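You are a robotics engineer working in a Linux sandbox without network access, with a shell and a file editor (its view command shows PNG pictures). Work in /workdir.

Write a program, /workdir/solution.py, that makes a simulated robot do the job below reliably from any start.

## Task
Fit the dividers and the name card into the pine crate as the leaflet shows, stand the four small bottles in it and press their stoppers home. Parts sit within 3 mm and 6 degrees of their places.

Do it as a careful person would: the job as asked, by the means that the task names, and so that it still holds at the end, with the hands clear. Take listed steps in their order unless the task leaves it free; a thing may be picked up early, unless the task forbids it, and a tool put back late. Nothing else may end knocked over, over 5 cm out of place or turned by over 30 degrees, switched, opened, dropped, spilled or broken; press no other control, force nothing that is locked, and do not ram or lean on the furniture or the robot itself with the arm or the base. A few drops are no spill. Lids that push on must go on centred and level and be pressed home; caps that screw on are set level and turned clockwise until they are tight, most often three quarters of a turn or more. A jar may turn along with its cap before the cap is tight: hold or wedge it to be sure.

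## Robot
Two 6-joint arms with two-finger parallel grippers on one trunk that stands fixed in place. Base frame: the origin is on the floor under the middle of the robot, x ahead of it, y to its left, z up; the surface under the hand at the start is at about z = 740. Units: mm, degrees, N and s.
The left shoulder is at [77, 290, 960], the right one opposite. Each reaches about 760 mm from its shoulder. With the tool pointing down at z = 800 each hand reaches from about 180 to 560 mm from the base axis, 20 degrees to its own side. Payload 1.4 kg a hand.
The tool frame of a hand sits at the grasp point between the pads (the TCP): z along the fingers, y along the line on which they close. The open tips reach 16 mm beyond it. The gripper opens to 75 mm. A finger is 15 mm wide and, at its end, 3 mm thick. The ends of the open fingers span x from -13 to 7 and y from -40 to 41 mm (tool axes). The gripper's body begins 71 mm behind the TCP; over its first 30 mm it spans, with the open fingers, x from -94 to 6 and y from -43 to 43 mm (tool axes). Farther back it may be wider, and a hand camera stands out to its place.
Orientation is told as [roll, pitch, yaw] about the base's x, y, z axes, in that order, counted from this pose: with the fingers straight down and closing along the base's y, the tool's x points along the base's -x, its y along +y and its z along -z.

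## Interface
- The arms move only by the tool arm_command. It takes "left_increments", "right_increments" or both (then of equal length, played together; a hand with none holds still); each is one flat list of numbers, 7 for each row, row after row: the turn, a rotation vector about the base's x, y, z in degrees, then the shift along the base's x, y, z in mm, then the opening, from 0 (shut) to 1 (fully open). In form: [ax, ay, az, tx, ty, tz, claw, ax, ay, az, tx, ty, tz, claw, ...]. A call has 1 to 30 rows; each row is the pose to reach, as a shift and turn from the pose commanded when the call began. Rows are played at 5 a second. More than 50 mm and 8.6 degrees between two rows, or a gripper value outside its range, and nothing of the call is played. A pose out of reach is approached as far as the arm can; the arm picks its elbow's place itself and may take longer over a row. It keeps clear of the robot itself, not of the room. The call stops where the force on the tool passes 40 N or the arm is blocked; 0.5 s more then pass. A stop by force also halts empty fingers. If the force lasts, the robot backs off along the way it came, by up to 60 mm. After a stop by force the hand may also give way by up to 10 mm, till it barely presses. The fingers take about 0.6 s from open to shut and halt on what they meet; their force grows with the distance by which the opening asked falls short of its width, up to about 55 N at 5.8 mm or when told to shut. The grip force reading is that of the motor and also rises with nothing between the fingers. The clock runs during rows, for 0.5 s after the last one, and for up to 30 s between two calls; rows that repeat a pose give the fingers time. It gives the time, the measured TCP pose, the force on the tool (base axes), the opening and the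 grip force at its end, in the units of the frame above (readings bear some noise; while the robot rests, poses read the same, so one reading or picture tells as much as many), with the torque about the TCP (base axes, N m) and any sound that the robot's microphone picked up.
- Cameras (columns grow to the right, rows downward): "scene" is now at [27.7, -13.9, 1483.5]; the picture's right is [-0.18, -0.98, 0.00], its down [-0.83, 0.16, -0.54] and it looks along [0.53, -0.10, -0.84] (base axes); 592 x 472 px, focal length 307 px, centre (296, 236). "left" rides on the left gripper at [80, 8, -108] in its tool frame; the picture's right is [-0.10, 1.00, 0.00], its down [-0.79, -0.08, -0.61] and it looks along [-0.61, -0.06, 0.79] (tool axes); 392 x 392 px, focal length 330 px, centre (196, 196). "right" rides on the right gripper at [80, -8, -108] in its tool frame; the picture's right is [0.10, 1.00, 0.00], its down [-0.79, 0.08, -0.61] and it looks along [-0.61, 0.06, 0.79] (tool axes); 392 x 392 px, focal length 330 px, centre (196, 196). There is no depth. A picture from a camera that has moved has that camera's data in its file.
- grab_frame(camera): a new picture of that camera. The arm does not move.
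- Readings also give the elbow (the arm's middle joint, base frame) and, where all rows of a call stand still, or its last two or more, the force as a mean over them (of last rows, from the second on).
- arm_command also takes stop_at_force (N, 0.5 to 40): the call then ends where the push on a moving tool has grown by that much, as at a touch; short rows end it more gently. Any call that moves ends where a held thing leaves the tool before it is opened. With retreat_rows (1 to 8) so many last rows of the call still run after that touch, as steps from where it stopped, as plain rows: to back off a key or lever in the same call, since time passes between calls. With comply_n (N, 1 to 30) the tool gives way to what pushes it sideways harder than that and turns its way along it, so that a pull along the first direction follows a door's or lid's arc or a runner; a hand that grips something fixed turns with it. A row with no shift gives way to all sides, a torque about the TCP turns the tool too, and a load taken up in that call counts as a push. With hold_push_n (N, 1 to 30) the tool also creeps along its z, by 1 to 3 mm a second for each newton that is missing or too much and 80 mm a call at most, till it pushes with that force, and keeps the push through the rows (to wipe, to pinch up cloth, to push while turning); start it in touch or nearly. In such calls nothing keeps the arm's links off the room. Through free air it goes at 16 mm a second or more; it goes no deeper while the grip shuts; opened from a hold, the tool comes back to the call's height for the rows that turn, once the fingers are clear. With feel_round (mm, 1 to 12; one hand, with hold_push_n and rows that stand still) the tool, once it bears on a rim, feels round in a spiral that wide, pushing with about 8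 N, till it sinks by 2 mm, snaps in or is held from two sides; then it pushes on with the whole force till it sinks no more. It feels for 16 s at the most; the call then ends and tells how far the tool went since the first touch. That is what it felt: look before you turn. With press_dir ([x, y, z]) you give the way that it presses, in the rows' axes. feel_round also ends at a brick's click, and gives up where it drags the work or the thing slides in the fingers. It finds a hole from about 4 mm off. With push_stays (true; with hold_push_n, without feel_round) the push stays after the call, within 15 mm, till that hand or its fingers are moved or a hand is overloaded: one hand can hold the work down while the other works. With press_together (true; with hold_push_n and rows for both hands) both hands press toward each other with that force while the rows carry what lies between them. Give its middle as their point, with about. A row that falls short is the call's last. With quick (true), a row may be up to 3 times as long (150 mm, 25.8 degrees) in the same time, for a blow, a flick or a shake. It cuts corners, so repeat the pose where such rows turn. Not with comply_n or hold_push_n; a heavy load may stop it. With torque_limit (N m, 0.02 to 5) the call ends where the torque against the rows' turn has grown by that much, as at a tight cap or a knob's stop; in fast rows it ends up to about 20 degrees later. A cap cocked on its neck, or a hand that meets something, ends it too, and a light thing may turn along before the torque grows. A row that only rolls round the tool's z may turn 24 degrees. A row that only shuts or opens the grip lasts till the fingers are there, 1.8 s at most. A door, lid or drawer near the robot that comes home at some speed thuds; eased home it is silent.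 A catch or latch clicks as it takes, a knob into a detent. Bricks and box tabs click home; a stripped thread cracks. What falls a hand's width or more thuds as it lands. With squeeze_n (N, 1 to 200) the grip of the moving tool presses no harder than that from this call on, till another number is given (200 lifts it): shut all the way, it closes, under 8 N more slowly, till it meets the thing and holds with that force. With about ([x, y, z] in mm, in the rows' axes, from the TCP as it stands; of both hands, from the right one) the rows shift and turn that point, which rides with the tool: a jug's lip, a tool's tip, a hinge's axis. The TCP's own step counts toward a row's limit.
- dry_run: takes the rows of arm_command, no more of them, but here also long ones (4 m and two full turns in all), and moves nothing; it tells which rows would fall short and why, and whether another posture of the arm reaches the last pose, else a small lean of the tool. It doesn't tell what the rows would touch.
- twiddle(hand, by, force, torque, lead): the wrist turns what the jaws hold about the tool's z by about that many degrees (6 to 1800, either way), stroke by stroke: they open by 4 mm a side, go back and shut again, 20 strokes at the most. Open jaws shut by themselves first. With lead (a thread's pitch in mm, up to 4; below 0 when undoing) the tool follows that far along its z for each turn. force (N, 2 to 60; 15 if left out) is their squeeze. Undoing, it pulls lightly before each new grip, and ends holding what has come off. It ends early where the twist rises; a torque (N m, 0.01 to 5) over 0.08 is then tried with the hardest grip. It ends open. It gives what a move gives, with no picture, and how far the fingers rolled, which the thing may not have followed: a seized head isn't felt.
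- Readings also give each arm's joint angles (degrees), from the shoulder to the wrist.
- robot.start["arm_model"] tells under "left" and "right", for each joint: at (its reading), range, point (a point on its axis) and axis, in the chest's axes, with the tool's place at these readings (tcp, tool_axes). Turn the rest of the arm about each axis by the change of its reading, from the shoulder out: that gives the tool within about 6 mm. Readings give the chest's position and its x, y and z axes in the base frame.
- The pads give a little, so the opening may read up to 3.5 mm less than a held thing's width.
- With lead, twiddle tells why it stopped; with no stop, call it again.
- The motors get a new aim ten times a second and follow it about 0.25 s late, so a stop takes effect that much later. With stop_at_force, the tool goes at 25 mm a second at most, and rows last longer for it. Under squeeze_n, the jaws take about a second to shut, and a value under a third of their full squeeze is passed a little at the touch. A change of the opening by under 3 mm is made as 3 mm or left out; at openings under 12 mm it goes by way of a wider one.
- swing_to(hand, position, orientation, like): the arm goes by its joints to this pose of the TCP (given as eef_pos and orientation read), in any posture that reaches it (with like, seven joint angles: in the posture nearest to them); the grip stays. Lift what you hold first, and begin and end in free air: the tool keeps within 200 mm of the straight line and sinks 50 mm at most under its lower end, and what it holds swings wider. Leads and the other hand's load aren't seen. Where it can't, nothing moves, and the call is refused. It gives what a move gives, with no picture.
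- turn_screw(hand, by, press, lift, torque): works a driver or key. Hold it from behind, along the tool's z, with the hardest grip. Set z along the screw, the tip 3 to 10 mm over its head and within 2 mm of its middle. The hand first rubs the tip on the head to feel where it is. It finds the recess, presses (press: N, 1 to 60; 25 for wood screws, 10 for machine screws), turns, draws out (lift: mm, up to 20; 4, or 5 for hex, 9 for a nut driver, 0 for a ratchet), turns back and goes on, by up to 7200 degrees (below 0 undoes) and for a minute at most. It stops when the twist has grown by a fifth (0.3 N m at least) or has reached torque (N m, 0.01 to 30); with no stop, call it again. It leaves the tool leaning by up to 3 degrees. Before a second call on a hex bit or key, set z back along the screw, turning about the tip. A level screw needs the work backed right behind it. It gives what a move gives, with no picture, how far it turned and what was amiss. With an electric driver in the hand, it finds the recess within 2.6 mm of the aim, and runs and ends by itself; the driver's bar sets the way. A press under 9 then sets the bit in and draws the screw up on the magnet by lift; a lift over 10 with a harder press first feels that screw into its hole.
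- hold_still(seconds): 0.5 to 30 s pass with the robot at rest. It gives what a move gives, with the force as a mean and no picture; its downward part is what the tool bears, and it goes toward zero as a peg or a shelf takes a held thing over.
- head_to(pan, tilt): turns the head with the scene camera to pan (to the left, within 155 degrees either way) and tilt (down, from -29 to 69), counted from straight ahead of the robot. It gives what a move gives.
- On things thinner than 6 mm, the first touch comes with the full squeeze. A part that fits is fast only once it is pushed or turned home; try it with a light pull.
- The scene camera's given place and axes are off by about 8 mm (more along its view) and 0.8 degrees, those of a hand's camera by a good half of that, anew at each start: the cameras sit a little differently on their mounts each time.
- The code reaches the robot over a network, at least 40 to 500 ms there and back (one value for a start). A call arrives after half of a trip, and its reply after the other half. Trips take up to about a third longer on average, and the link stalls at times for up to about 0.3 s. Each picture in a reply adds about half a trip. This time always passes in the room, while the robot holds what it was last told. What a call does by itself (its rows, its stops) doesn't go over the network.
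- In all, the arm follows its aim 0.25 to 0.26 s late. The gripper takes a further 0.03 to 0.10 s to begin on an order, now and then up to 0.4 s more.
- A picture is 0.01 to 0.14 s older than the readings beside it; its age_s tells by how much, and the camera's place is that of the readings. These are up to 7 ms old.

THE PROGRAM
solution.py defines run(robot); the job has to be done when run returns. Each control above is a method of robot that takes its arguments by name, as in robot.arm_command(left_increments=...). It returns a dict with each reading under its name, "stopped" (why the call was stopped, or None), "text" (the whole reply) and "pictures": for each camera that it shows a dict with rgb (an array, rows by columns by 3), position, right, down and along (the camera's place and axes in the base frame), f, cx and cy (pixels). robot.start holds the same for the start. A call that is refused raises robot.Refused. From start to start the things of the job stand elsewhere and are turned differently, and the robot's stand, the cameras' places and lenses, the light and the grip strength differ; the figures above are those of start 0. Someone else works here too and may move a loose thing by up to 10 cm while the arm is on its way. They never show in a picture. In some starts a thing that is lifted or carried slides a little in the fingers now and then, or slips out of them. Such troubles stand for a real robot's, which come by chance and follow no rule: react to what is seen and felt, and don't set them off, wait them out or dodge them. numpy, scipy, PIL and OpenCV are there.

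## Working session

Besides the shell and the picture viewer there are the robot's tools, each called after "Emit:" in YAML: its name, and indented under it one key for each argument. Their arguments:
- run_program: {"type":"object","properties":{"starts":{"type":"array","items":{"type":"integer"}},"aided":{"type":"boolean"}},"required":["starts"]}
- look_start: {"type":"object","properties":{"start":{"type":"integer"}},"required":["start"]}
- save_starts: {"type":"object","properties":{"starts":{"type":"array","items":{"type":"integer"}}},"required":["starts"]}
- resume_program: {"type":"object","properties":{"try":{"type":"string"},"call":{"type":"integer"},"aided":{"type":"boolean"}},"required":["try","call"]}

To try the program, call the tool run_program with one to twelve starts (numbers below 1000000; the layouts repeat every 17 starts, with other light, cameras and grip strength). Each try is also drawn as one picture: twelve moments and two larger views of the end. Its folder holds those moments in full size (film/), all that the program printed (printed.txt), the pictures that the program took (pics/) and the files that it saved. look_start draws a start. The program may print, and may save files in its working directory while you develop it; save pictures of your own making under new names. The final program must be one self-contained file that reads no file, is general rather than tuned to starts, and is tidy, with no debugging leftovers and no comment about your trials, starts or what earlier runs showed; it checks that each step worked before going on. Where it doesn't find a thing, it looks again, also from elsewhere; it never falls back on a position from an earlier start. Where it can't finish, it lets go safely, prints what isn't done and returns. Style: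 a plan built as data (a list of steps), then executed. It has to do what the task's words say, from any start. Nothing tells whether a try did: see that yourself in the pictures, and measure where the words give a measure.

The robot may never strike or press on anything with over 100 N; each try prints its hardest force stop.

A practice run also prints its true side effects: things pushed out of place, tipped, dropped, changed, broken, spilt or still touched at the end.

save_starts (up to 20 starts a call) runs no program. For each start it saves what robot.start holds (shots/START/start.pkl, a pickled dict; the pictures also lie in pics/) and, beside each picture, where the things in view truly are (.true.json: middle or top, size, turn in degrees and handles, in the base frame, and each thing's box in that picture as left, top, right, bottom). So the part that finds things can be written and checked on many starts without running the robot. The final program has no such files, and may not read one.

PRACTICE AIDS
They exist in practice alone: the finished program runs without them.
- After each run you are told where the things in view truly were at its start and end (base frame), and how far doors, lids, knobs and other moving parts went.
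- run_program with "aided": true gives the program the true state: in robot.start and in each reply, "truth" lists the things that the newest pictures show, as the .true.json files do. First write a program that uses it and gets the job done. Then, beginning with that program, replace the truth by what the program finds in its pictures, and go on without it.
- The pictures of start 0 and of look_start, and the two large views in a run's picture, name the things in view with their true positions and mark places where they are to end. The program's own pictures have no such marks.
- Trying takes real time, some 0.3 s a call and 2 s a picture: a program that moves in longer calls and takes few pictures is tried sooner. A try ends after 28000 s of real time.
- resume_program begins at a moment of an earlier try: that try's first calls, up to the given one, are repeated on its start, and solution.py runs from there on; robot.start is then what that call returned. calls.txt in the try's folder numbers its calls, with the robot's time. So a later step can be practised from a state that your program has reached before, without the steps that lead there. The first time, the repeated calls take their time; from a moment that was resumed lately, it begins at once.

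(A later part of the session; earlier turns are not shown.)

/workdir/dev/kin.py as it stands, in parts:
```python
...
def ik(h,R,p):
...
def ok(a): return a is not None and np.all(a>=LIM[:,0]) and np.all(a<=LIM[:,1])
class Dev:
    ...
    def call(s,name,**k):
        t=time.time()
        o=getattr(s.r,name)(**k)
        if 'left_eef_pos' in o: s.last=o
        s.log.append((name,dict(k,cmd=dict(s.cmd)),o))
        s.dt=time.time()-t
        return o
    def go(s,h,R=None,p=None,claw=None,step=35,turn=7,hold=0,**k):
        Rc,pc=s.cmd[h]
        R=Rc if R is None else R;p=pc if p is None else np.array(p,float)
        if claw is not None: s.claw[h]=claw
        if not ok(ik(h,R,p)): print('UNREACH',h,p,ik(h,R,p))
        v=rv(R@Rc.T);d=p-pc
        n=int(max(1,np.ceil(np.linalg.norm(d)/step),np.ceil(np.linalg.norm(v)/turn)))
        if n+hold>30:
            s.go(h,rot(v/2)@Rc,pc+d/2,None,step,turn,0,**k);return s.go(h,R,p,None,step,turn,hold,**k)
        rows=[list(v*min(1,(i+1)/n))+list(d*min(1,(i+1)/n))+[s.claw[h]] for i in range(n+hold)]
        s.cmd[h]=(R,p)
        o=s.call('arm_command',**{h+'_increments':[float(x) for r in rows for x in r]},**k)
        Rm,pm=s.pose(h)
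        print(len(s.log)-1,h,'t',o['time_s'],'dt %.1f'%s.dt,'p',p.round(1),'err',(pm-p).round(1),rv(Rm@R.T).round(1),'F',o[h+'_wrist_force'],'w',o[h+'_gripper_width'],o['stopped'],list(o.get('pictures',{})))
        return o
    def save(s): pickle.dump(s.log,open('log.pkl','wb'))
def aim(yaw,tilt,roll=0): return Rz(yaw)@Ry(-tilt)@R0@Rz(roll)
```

```bash
cd /workdir; ls -R runs/003_start7 | head -80; head -c 7000 runs/003_start7/printed.txt; cat runs/003_start7/calls.txt | cut -c1-200
```

```text
runs/003_start7:
calls.txt
film
film.png
log.pkl
pics
printed.txt
solution.py

runs/003_start7/film:
00_0s.png
01_0s.png
02_6s.png
03_6s.png
04_12s.png
05_12s.png
06_18s.png
07_18s.png
08_23s.png
09_23s.png
10_27s.png
11_27s.png

runs/003_start7/pics:
000_left.json
000_left.png
000_right.json
000_right.png
000_scene.json
000_scene.png
018_scene.json
018_scene.png
019_left.json
019_left.png
/workdir/runs/003_start7 ['Refused', 'start']
1 left t 1.4 dt 0.9 p [ 300.  137. 1000.] err [ 0.6  0.7 -2.3] [ 0.   0.4 -0.1] F [0.7, 0.8, -0.3] w 75.1 None []
time_s: 1.4
left_eef_pos: [300.6, 137.7, 997.7]
left_orientation: [0.0, 0.4, -0.1]
left_wrist_force: [0.7, 0.8, -0.3]
left_wrist_torque: [-0.04, -0.02, -0.06]
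left_gripper_width: 75.1
left_gripper_force: 0.1
left_joint angles: [29.6, 12.6, 0.0, 86.6, 81.1, 89.8, 29.6]
left_elbow: [126.9, 262.0, 1218.0]
right_eef_pos: [261.1, -467.0, 984.9]
right_orientation: [-0.8, -0.1, -0.1]
right_wrist_force: [-0.3, 0.3, -0.3]
right_wrist_torque: [0.02, 0.04, 0.02]
right_gripper_width: 75.1
right_gripper_force: 0.0
right_joint angles: [-33.9, 4.8, 0.0, 98.5, 76.2, 90.6, -33.9]
right_elbow: [95.0, -322.9, 1222.9]
left joints allow a turn about the tool's z of: [160.0, -90.0]
chest position: [0.0, 0.1, 960.0]
chest axes: [[1.0, 0.0, 0.0], [0.0, 1.0, 0.0], [0.0, 0.0, 1.0]]
head pan, tilt: [0.3, 57.9]
dict_keys(['stopped', 'text', 'time_s', 'left_eef_pos', 'left_orientation', 'left_wrist_force', 'left_wrist_torque', 'left_gripper_width', 'left_gripper_force', 'left_joint angles', 'left_elbow', 'right_eef_pos', 'right_orientation', 'right_wrist_force', 'right_wrist_torque', 'right_gripper_width', 'right_gripper_force', 'right_joint angles', 'right_elbow', "left joints allow a turn about the tool's z of", 'chest position', 'chest axes', 'head pan, tilt', 'truth', 'pictures'])
2 left t 3.1 dt 1.0 p [400.  90. 950.] err [-1.  -1.1  0.1] [-0.4 -0.4 -0. ] F [-5.5, 2.5, -2.1] w 75.1 None []
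UNREACH left [440.  90. 900.] None
3 left t 4.4 dt 0.8 p [440.  90. 900.] err [-27.1   1.2  30.8] [  0.  -10.3   0. ] F [-4.2, 1.2, -1.6] w 75.1 None []
UNREACH left [480.  90. 870.] None
4 left t 5.6 dt 0.8 p [480.  90. 870.] err [-48.9   1.3  45.6] [ -0.1 -10.4  -0.1] F [-2.0, 0.5, -0.5] w 75.1 None []
5 left t 7.1 dt 1.1 p [400.  90. 870.] err [-46.5   1.8  42.8] [ -0.4 -10.    0.1] F [2.6, -1.7, 0.3] w 75.1 None []
6 left t 8.6 dt 0.9 p [400. 110. 860.] err [-47.9   1.6  43.9] [ -0.6 -10.    0.4] F [3.1, -2.9, 0.8] w 75.1 None []
7 left t 10.1 dt 0.9 p [400. 110. 960.] err [-48.6   2.6  40.7] [-0.4 -9.7  0.1] F [-0.6, 1.6, -2.2] w 75.1 None []
8 left t 12.0 dt 1.2 p [560. 170. 960.] err [-51.9   1.3  44.7] [-0.2 -9.9 -0.2] F [-3.6, 1.5, -1.3] w 75.1 None []
9 left t 13.6 dt 1.1 p [620.  90. 900.] err [-50.9   4.5  45.5] [ -0.2 -10.   -0.4] F [-3.4, 2.1, -1.4] w 75.1 None []
10 left t 15.1 dt 0.9 p [ 640.   70. 1000.] err [-48.8   2.7  39.3] [-0.5 -9.9 -0.2] F [-5.9, 3.2, -3.2] w 75.1 None []
11 left t 17.9 dt 1.8 p [400. 320. 960.] err [-46.6   1.8  44.4] [ -0.3 -10.5   0.1] F [3.9, -0.3, 2.5] w 75.1 None []
12 left t 19.3 dt 1.0 p [380. 320. 860.] err [-48.7   2.   44.4] [ -0.4 -10.    0.3] F [2.3, -0.6, 0.9] w 75.1 None []
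13 left t 20.8 dt 0.9 p [460. 320. 870.] err [-49.3   3.1  44.7] [ -0.6 -10.5   0.1] F [-3.5, 0.6, -1.2] w 75.1 None []
14 left t 22.2 dt 0.9 p [540. 320. 870.] err [-50.2   3.3  44.7] [ -0.6 -10.4   0.1] F [-5.8, 1.1, -1.4] w 75.1 None []
0.6006662845611572 dict_keys(['stopped', 'text', 'taken', 'truth', 'pictures']) taken
0.6010973453521729 dict_keys(['stopped', 'text', 'taken', 'truth', 'pictures']) taken
1.4378812313079834 dict_keys(['stopped', 'text', 'time_s', 'left_eef_pos', 'left_orientation', 'left_wrist_force', 'left_mean force', 'left_wrist_torque', 'left_gripper_width', 'left_gripper_force', 'left_joint angles', 'left_elbow', 'right_eef_pos', 'right_orientation', 'right_wrist_force', 'right_mean force', 'right_wrist_torque', 'right_gripper_width', 'right_gripper_force', 'right_joint angles', 'right_elbow', 'chest position', 'chest axes', 'head pan, tilt', 'truth', 'pictures']) time_s: 25.1
left_eef_pos: [490.1, 322.8, 915.1]
left_orientation: [-0.8, -20.5, 0.3]
left_wrist_force: [-2.3, 0.0, -0.9]
left_mean force: [-2.51, -0.03, -0.61]
left_wrist_torque: [-0.04, -0.06, -0.01]
left_gripper_width: 75.1
left_gripper_force: 0.0
left_joint angles: [-3.5, 26.8, 0.0, 86.2, 46.6, 88.1, -3.0]
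left_elbow: [199.1, 308.1, 1196.0]
right_eef_pos: [261.1, -467.1, 985.0]
right_orientation: [-0.8, -0.1, -0.1]
right_wrist_force: [-0.9, -0.6, 0.3]
right_mean force: [-0.12, 0.04, -0.02]
right_wrist_torque: [-0.03, -0.02, 0.02]
right_gripper_width: 75.1
right_gripper_force: 0.0
right_joint angles: [-33.9, 4.8, 0.0, 98.5, 76.2, 90.6, -33.9]
right_elbow: [95.0, -322.9, 1222.9]
chest position: [0.0, 0.1, 960.0]
chest axes: [[1.0, 0.0, 0.0], [0.0, 1.0, 0.0], [0.0, 0.0, 1.0]]
head pan, tilt: [0.3, 57.9]
1.0213651657104492 dict_keys(['stopped', 'text', 'time_s', 'left_eef_pos', 'left_orientation', 'left_wrist_force', 'left_wrist_torque', 'left_gripper_width', 'left_gripper_force', 'left_joint angles', 'left_elbow', 'right_eef_pos', 'right_orientation', 'right_wrist_force', 'right_wrist_torque', 'right_gripper_width', 'right_gripper_force', 'right_joint angles', 'right_elbow', 'chest position', 'chest axes', 'head pan, tilt', 'truth', 'pictures']) time_s: 26.4
left_eef_pos: [490.1, 322.8, 915.1]
left_orientation: [-0.8, -20.5, 0.3]
left_wrist_force: [-1.5, 0.9, -0.2]
left_wrist_torque: [-0.03, -0.02, -0.02]
left_gripper_width: 75.1
left_gripper_force: 0.0
left_joint angles: [-3.5, 26.8, 0.0, 86.2, 46.6, 88.1, -3.0]
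left_elbow: [199.1, 308.1, 1196.0]
right_eef_pos: [261.1, -467.1, 985.0]
right_orientation: [-0.8, -0.1, -0.1]
right_wrist_force: [-0.1, -0.5, 0.0]
right_wrist_torque: [-0.01, 0.0, 0.02]
right_gripper_width: 75.1
right_gripper_force: 0.0
right_joint angles: [-33.9, 4.8, 0.0, 98.5, 76.2, 90.6, -33.9]
right_elbow: [95.0, -322.9, 1222.9]
chest position: [0.0, 0.1, 960.0]
chest axes: [[1.0, 0.0, 0.0], [0.0, 1.0, 0.0], [0.0, 0.0, 1.0]]
head pan, tilt: [0.1, 55.0]
1 1.4 s arm_command
2 3.1 s arm_command
3 4.4 s arm_command
4 5.6 s arm_command
5 7.1 s arm_command
6 8.6 s arm_command
7 10.1 s arm_command
8 12.0 s arm_command
9 13.6 s arm_command
10 15.1 s arm_command
11 17.9 s arm_command
12 19.3 s arm_command
13 20.8 s arm_command
14 22.2 s arm_command
15 22.5 s grab_frame
16 23.1 s grab_frame
17 25.1 s hold_still
18 26.4 s head_to
```

```bash
cd /workdir; python3 - <<'E'
s=open('dev/kin.py').read()
s=s.replace("if not ok(ik(h,R,p)): print('UNREACH',h,p,ik(h,R,p))","if not ok(ik(h,R,p)):\n            print('UNREACH',h,p,ik(h,R,p));return None")
s=s.replace("    def save(s)","    def pic(s,c):\n        o=s.call('grab_frame',camera=c);print(len(s.log)-1,'pic',c);return o\n    def save(s)")
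open('dev/kin.py','w').write(s)
E
cat > solution.py <<'E'
import sys,os
sys.path.insert(0,'/workdir/dev')
from kin import *
def run(robot):
    d=Dev(robot)
    def L(R,p,h='left',**k):
        if d.go(h,R,p,hold=1,**k): d.pic(h)
    try:
        L(aim(0,0),[400,90,960])
        L(aim(0,0),[460,90,900])
        L(aim(0,0),[410,90,850])
        L(aim(0,-10),[400,110,850])
        L(aim(0,25),[400,110,820])
        L(aim(0,10),[480,90,860])
        L(aim(60,0),[470,90,870])
        L(aim(-80,0),[470,90,870])
        L(aim(-20,20),[470,150,960])
        L(aim(0,40),[620,90,960])
        L(aim(0,50),[650,60,1040])
        L(aim(0,0),[400,320,960])
        L(aim(0,10),[360,320,830])
        L(aim(0,10),[440,320,850])
        L(aim(0,15),[530,320,860])
        L(aim(70,0),[465,320,860])
        L(aim(0,0),[400,320,1000])
        L(aim(0,0),[400,-200,1010],'right')
        L(aim(0,20),[500,-180,980],'right')
        L(aim(0,35),[515,-180,965],'right')
        L(aim(20,10),[480,-100,990],'right')
        L(aim(30,20),[560,-75,820],'right')
        L(aim(30,20),[520,-95,1000],'right')
        L(aim(60,50),[430,0,1000],'right')
        L(aim(0,0),[450,130,950]);d.pic('right')
        L(aim(-60,0),[450,130,950]);d.pic('right')
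        L(aim(-60,0),[450,130,950],claw=0);d.go('left',hold=4);d.pic('right');d.pic('left')
        L(aim(30,0),[450,130,950]);d.pic('right');d.pic('scene')
    finally: d.save()
E
cat > dev/sheet.py <<'E'
import sys,glob,os
from PIL import Image,ImageDraw
def sheet(files,out,cols=3,sc=1.5):
    ims=[Image.open(f).convert('RGB') for f in files]
    w=int(max(i.width for i in ims)*sc);h=int(max(i.height for i in ims)*sc)
    W=Image.new('RGB',(w*cols,h*((len(ims)+cols-1)//cols)))
    for k,(i,f) in enumerate(zip(ims,files)):
        i=i.resize((int(i.width*sc),int(i.height*sc)),Image.BICUBIC)
        ImageDraw.Draw(i).text((3,3),os.path.basename(f),fill=(255,255,0))
        W.paste(i,((k%cols)*w,(k//cols)*h))
    W.save(out)
if __name__=='__main__':
    run=glob.glob('/workdir/runs/'+sys.argv[1]+'*')[0]
    cols=int(sys.argv[2]);sc=float(sys.argv[3])
    fs=[]
    allf=sorted(glob.glob(run+'/pics/*.png'),key=lambda f:int(os.path.basename(f).split('_')[0]))
    for a in sys.argv[4:]:
        lo,hi=(a.split('-')+[a])[:2]
        fs+=[f for f in allf if int(lo)<=int(os.path.basename(f).split('_')[0])<=int(hi)]
    sheet(fs,'/workdir/v/s.png',cols,sc)
E
```

```text
(no output)
```

Emit:
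run_program:
  starts: [7]
  aided: true

```text
start 7: the program ran to its end; ended at 66 s after 49 calls; force stops 0; side effects: none; picture: runs/004_start7/film.png
truly, at the start (base frame, mm): long divider middle [465.0, 320.0, 786.0], turned -90.0 degrees; short divider middle [555.0, 320.0, 786.0], turned -90.0 degrees; name card middle [385.0, 320.0, 775.0], turned -90.0 degrees; small rhubarb wine bottle middle [531.0, -180.0, 844.0], turned -86.0 degrees; small rhubarb wine bottle middle [507.0, -298.0, 844.0], turned 49.0 degrees; small rhubarb wine bottle middle [342.0, -9.0, 844.0], turned 157.0 degrees; small rhubarb wine bottle middle [352.0, -258.0, 844.0], turned -30.0 degrees; cork stopper middle [575.0, -75.0, 764.0], turned 104.0 degrees; cork stopper middle [339.0, -137.0, 764.0], turned -103.0 degrees; cork stopper middle [436.0, -305.0, 764.0], turned 81.0 degrees; cork stopper middle [353.0, -80.0, 764.0], turned 45.0 degrees; pine bottle crate middle [480.0, 90.0, 784.0], turned -90.0 degrees; green work board middle [485.0, 90.0, 752.0], turned -90.0 degrees
truly, at the end (base frame, mm): long divider middle [465.0, 320.0, 786.0], turned -90.0 degrees; short divider middle [555.0, 320.0, 786.0], turned -90.0 degrees; name card middle [385.0, 320.0, 775.0], turned -90.0 degrees; small rhubarb wine bottle middle [512.0, -69.0, 805.0], turned -138.0 degrees; small rhubarb wine bottle middle [507.0, -298.0, 844.0], turned 49.0 degrees; small rhubarb wine bottle middle [342.0, -9.0, 844.0], turned 157.0 degrees; small rhubarb wine bottle middle [352.0, -258.0, 844.0], turned -30.0 degrees; cork stopper middle [575.0, -75.0, 764.0], turned 104.0 degrees; cork stopper middle [339.0, -137.0, 764.0], turned -103.0 degrees;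 cork stopper middle [436.0, -305.0, 764.0], turned 81.0 degrees; cork stopper middle [353.0, -80.0, 764.0], turned 45.0 degrees; pine bottle crate middle [471.0, 90.0, 791.0], turned -90.0 degrees; green work board middle [485.0, 90.0, 752.0], turned -90.0 degrees; crate leaflet middle [801.0, 27.0, 873.0], turned -83.0 degrees
ic left
15 left t 21.9 dt 11.1 p [470.  90. 870.] err [-38.1  29.7  17.5] [6.5 8.2 3.3] F [-6.9, 4.2, 3.3] w 74.5 None []
16 pic left
17 left t 25.3 dt 4.9 p [470. 150. 960.] err [ 0.5 -1.2 -2.3] [ 0.   0.3 -0.6] F [2.7, 0.3, 1.3] w 75.1 None []
18 pic left
19 left t 27.8 dt 1.6 p [620.  90. 960.] err [0.8 0.1 1.6] [-0.2 -0.5 -0.1] F [0.6, -0.9, 0.3] w 75.1 None []
20 pic left
UNREACH left [ 650.   60. 1040.] None
21 left t 31.4 dt 2.3 p [400. 320. 960.] err [ 1.   0.6 -2. ] [ 0.1 -0.1  0. ] F [1.8, -0.1, -0.1] w 75.1 None []
22 pic left
23 left t 33.7 dt 1.6 p [360. 320. 830.] err [ 1.  -0.3 -0.1] [0.3 0.4 0.3] F [1.2, -0.7, -0.3] w 75.1 None []
24 pic left
25 left t 35.7 dt 1.6 p [440. 320. 850.] err [-1.2  1.9  0.4] [ 0.  -0.4  0.1] F [-2.8, 0.3, -0.2] w 75.1 None []
26 pic left
27 left t 37.9 dt 1.4 p [530. 320. 860.] err [-0.9  2.1  0.8] [ 0.1 -0.2  0. ] F [-2.9, -0.1, -0.2] w 75.1 None []
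28 pic left
29 left t 41.6 dt 2.6 p [465. 320. 860.] err [ 1.3 -0.1 -2.7] [ 0.3  0.1 -0.4] F [1.9, -0.4, -0.3] w 75.1 None []
30 pic left
31 left t 45.3 dt 2.5 p [ 400.  320. 1000.] err [ 0.6  0.4 -2.8] [-0.1  0.2  0.4] F [-0.3, 0.2, -0.4] w 75.1 None []
32 pic left
UNREACH right [ 400. -200. 1010.] [ 14.59657553  30.06519321 -30.49112546  90.42593225   0.
  14.59657553]
33 right t 49.1 dt 2.7 p [ 500. -180.  980.] err [ 0.  -1.4  1.4] [0.3 0.1 0.4] F [-3.1, -1.3, -0.9] w 75.1 None []
34 pic right
35 right t 51.3 dt 1.2 p [ 515. -180.  965.] err [ 1.7  0.1 -0.1] [ 0.4  0.5 -0.2] F [3.8, 0.9, 1.5] w 75.1 None []
36 pic right
UNREACH right [ 480. -100.  990.] None
37 right t 54.0 dt 3.5 p [560. -75. 820.] err [14.9  5.7 13.3] [ 0.7 -4.2  0.6] F [-3.8, -2.0, 1.3] w 75.1 None []
38 pic right
UNREACH right [ 520.  -95. 1000.] None
39 right t 57.1 dt 4.3 p [ 430.    0. 1000.] err [ 2.1 -0.3 -1.6] [-0.3  0.4 -0.3] F [2.2, 1.2, 0.7] w 75.1 None []
40 pic right
UNREACH left [450. 130. 950.] [-21.39053046  49.53736032 -49.29816117  89.76080085   0.
 -21.39053046]
41 pic right
UNREACH left [450. 130. 950.] [-26.79877484  47.54195958 -45.69831566  88.15635609   0.
  33.20122516]
42 pic right
UNREACH left [450. 130. 950.] [-26.79877484  47.54195958 -45.69831566  88.15635609   0.
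  33.20122516]
43 left t 60.8 dt 1.8 p [ 400.  320. 1000.] err [ 0.2  0.2 -1.3] [-0.1  0.3  0.3] F [1.2, 0.3, 1.0] w 0.0 None []
44 pic right
45 pic left
46 left t 64.0 dt 2.0 p [450. 130. 950.] err [-0.1  0.2  1.4] [-0.1 -0.4 -0.4] F [-2.9, 0.6, -1.1] w 0.0 None []
47 pic left
48 pic right
49 pic scene
```

```bash
cd /workdir; head -16 runs/004_start7/printed.txt; ls runs/004_start7/pics | grep png | tr '\n' ' '; python3 dev/sheet.py 004 3 1.6 2-18
```

```text
1 left t 1.7 dt 1.4 p [400.  90. 960.] err [-1.6 -1.5  1.1] [-0.4 -0.2 -0. ] F [-2.9, 2.1, -1.3] w 75.1 None []
2 pic left
3 left t 3.8 dt 1.3 p [460.  90. 900.] err [-0.2 -1.3  0.9] [-0.3 -0.3 -0. ] F [-4.3, 0.6, -0.8] w 75.1 None []
4 pic left
5 left t 6.0 dt 1.1 p [410.  90. 850.] err [ 0.9  0.2 -2.8] [ 0.   0.5 -0.1] F [3.5, -1.1, 0.1] w 75.1 None []
6 pic left
7 left t 8.0 dt 1.1 p [400. 110. 850.] err [ 0.3 -0.6  0.9] [ 0.1 -0.7 -0.2] F [2.5, -1.1, -0.5] w 75.1 None []
8 pic left
9 left t 10.6 dt 2.8 p [400. 110. 820.] err [-0.5 -0.1  3.2] [-0.2  0.6 -0.2] F [-1.1, 0.6, 3.8] w 74.8 None []
10 pic left
11 left t 12.7 dt 3.8 p [480.  90. 860.] err [-46.1  16.9   6.2] [ 3.8  9.3 -2.2] F [-7.8, 3.9, 3.8] w 74.8 None []
12 pic left
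13 left t 16.2 dt 7.2 p [470.  90. 870.] err [-38.3  -8.6  20.3] [-1.9  7.3 -3.7] F [-4.7, -1.5, 7.7] w 74.5 None []
14 pic left
15 left t 21.9 dt 11.1 p [470.  90. 870.] err [-38.1  29.7  17.5] [6.5 8.2 3.3] F [-6.9, 4.2, 3.3] w 74.5 None []
16 pic left
000_left.png 000_right.png 000_scene.png 002_left.png 004_left.png 007_left.png 009_left.png 011_left.png 014_left.png 016_left.png 019_left.png 021_left.png 024_left.png 026_left.png 029_left.png 031_left.png 033_left.png 036_left.png 038_left.png 041_right.png 043_right.png 045_right.png 048_right.png 049_right.png 050_right.png 053_right.png 054_left.png 056_left.png 057_right.png 058_scene.png 
```

View /workdir/v/s.png

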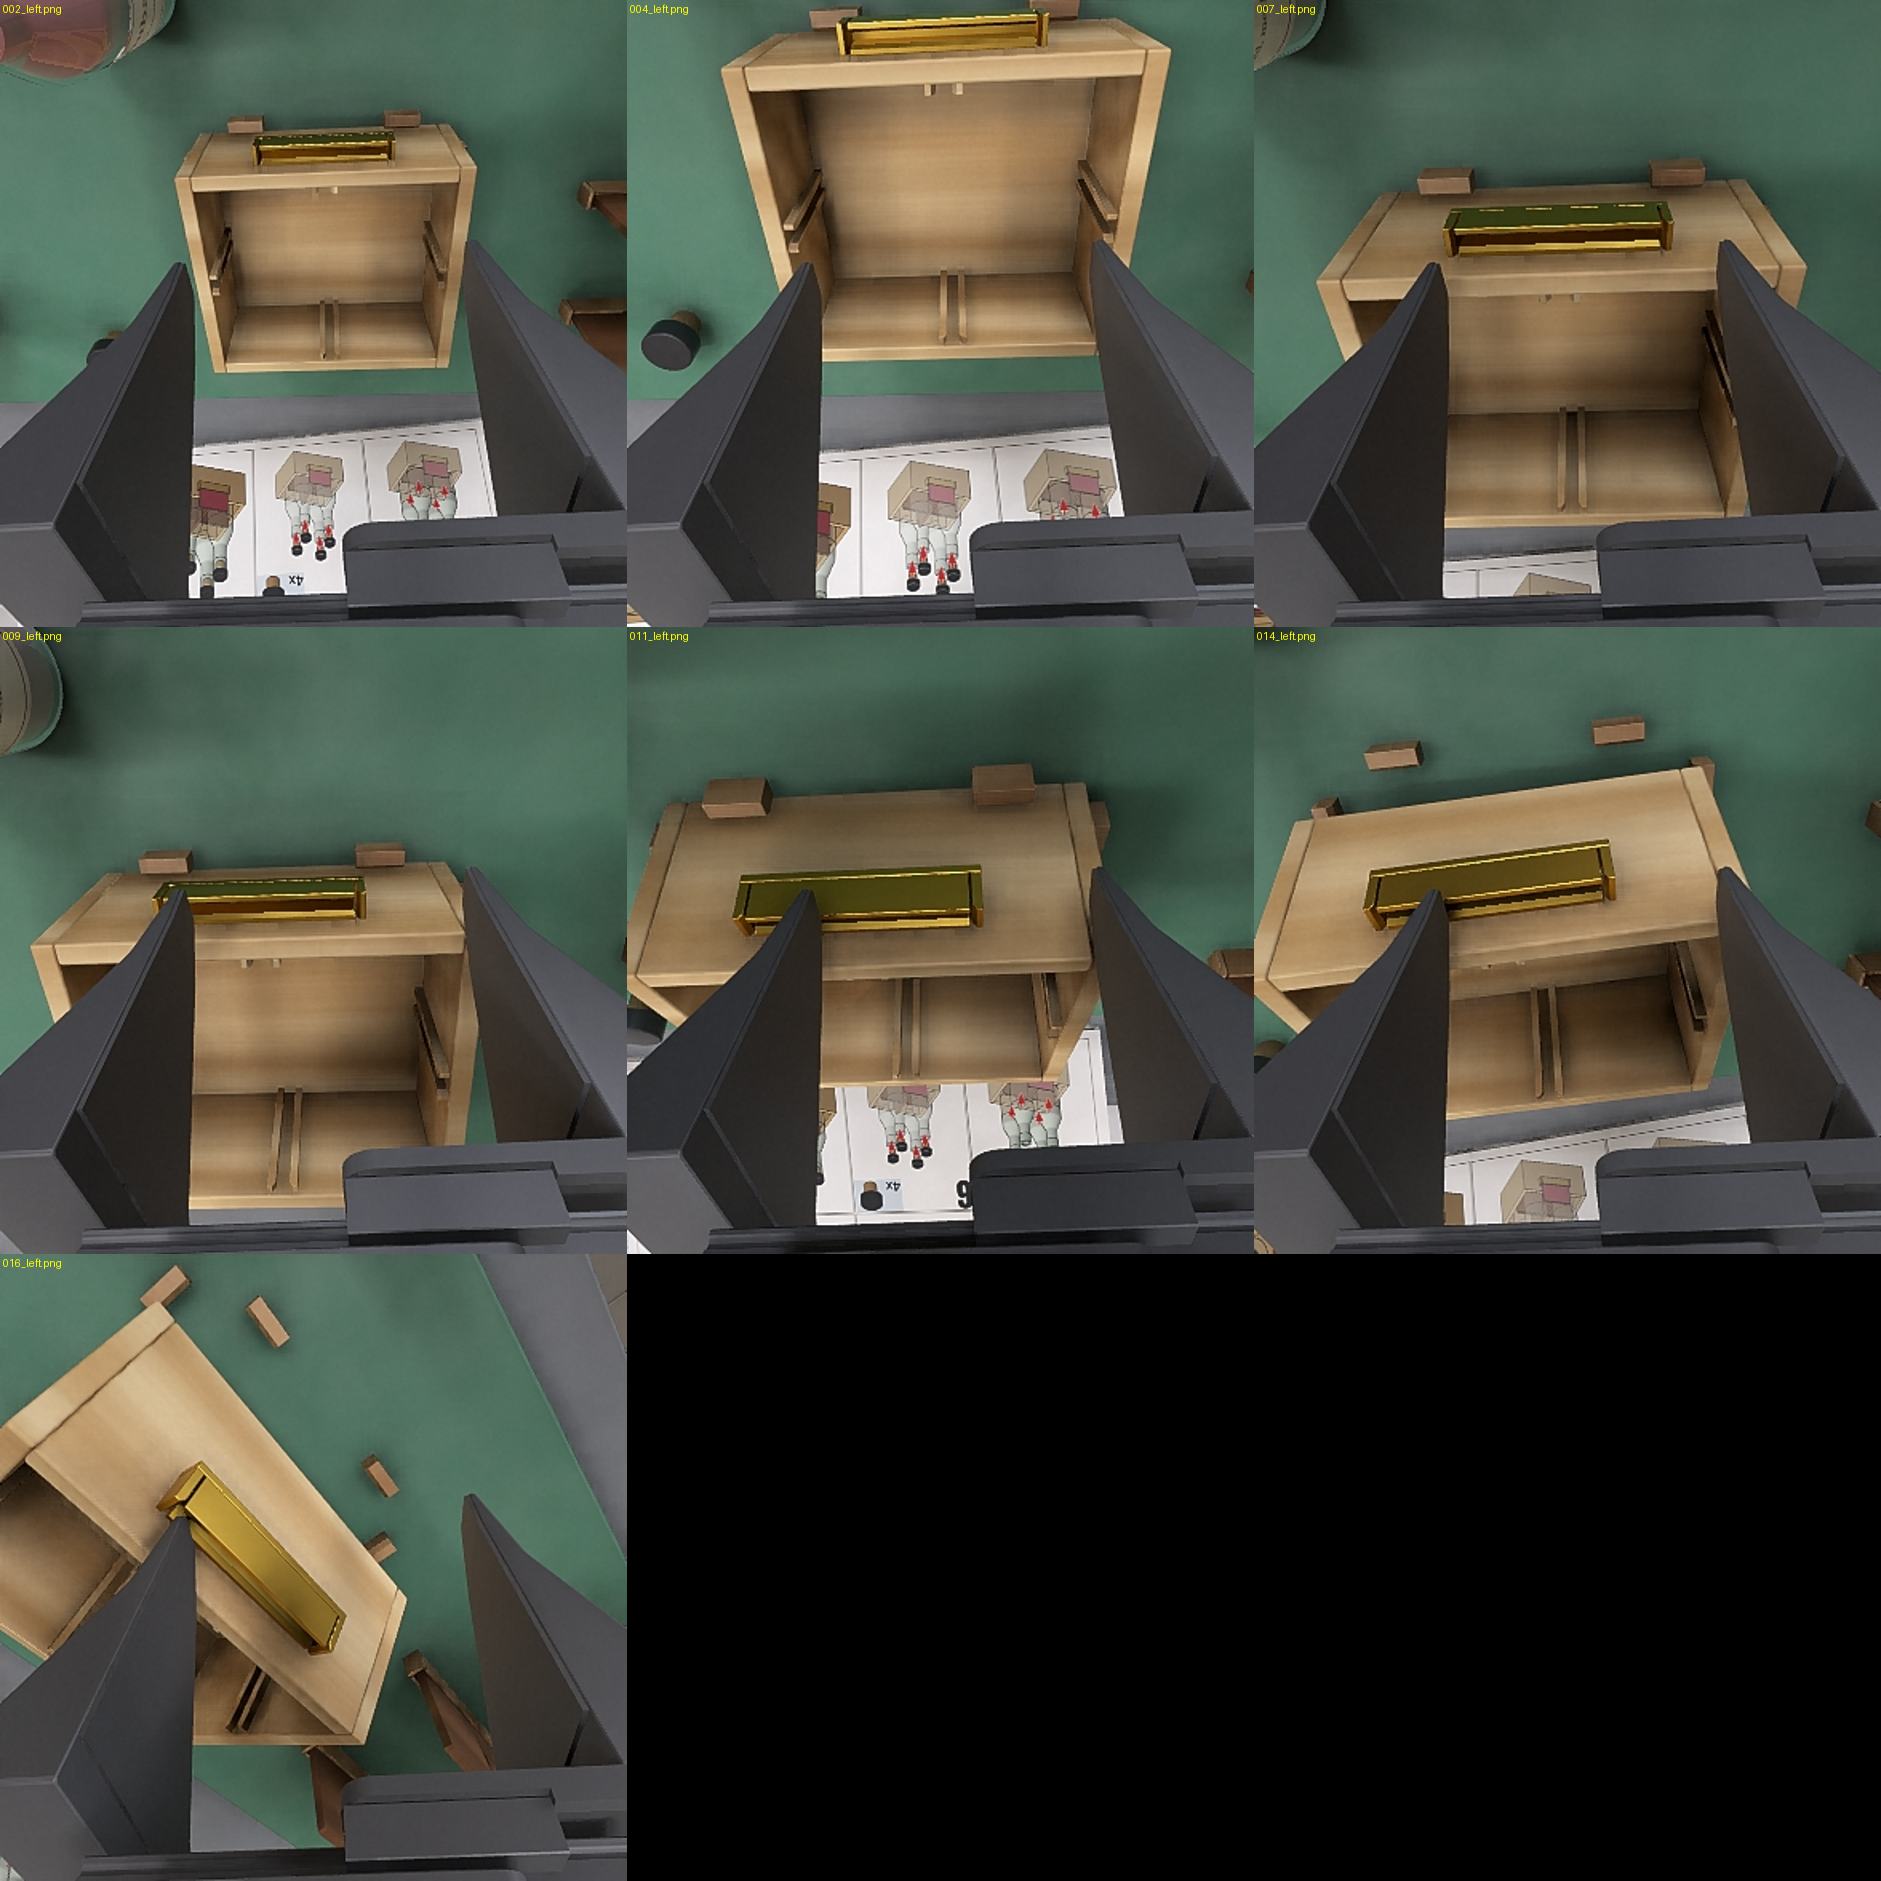

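```bash
cd /workdir; python3 dev/sheet.py 004 3 1.5 21-45
```

```text
(no output)
```

View /workdir/v/s.png

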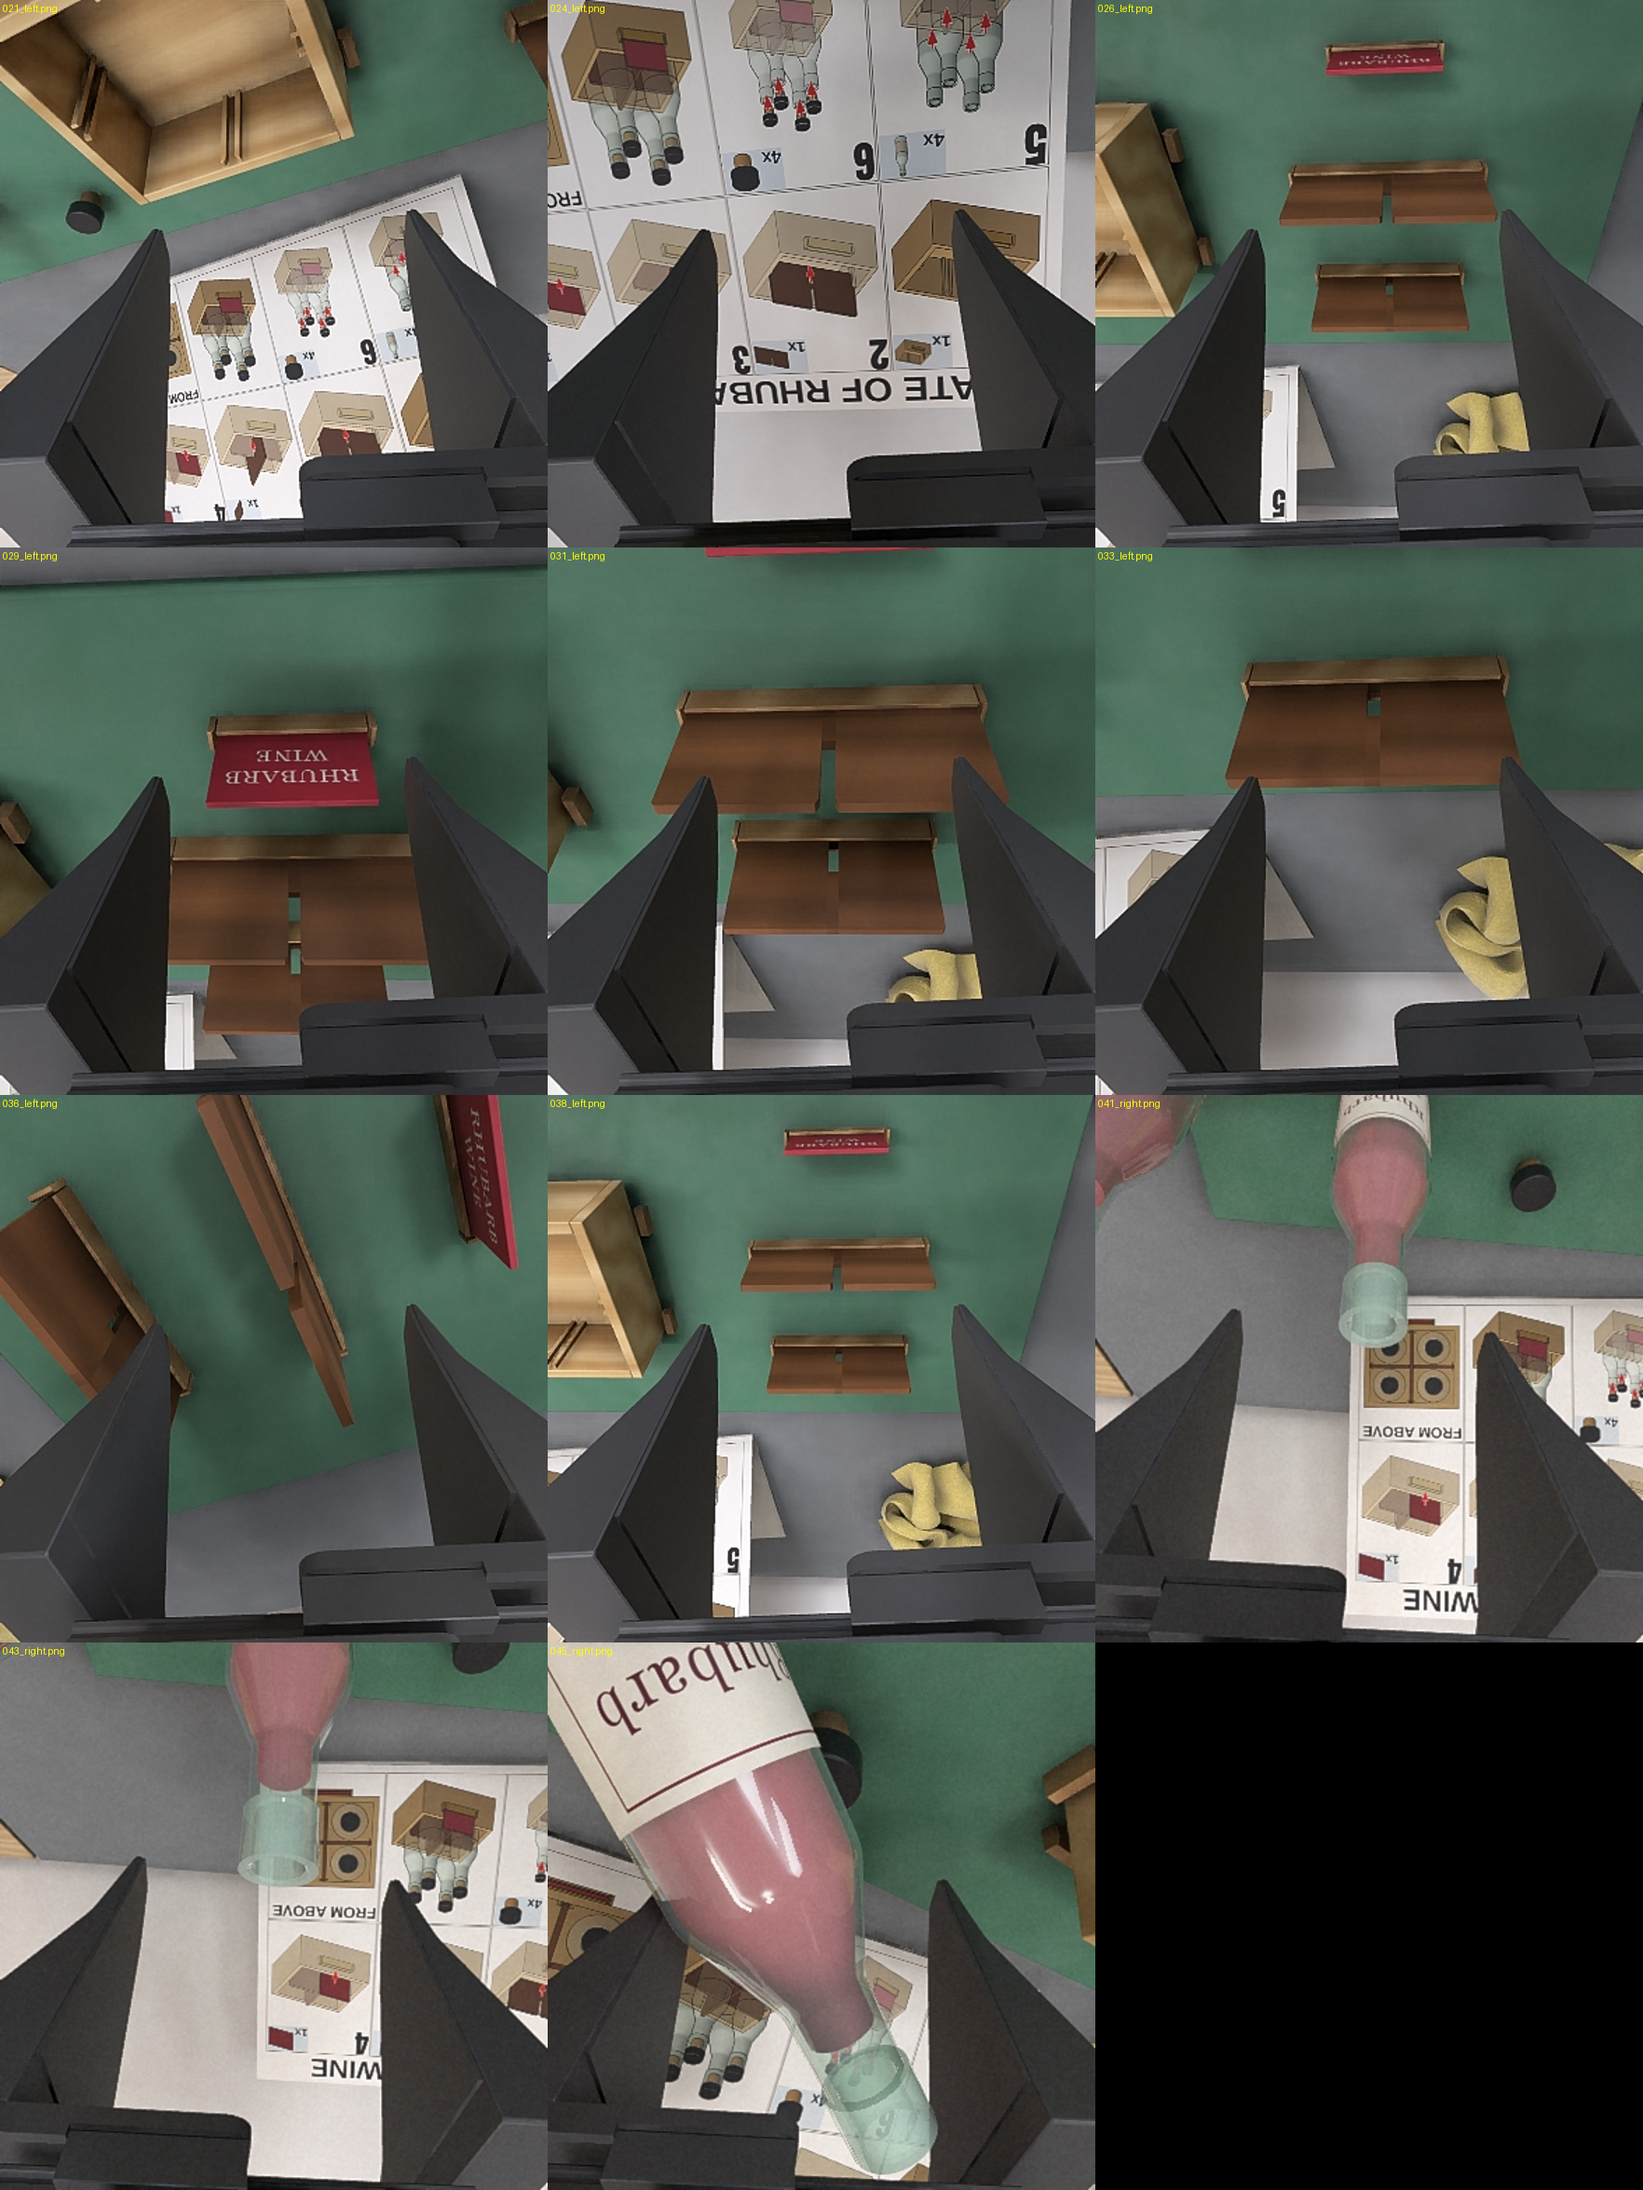

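```bash
cd /workdir; python3 dev/sheet.py 004 2 1.5 53-58
```

```text
(no output)
```

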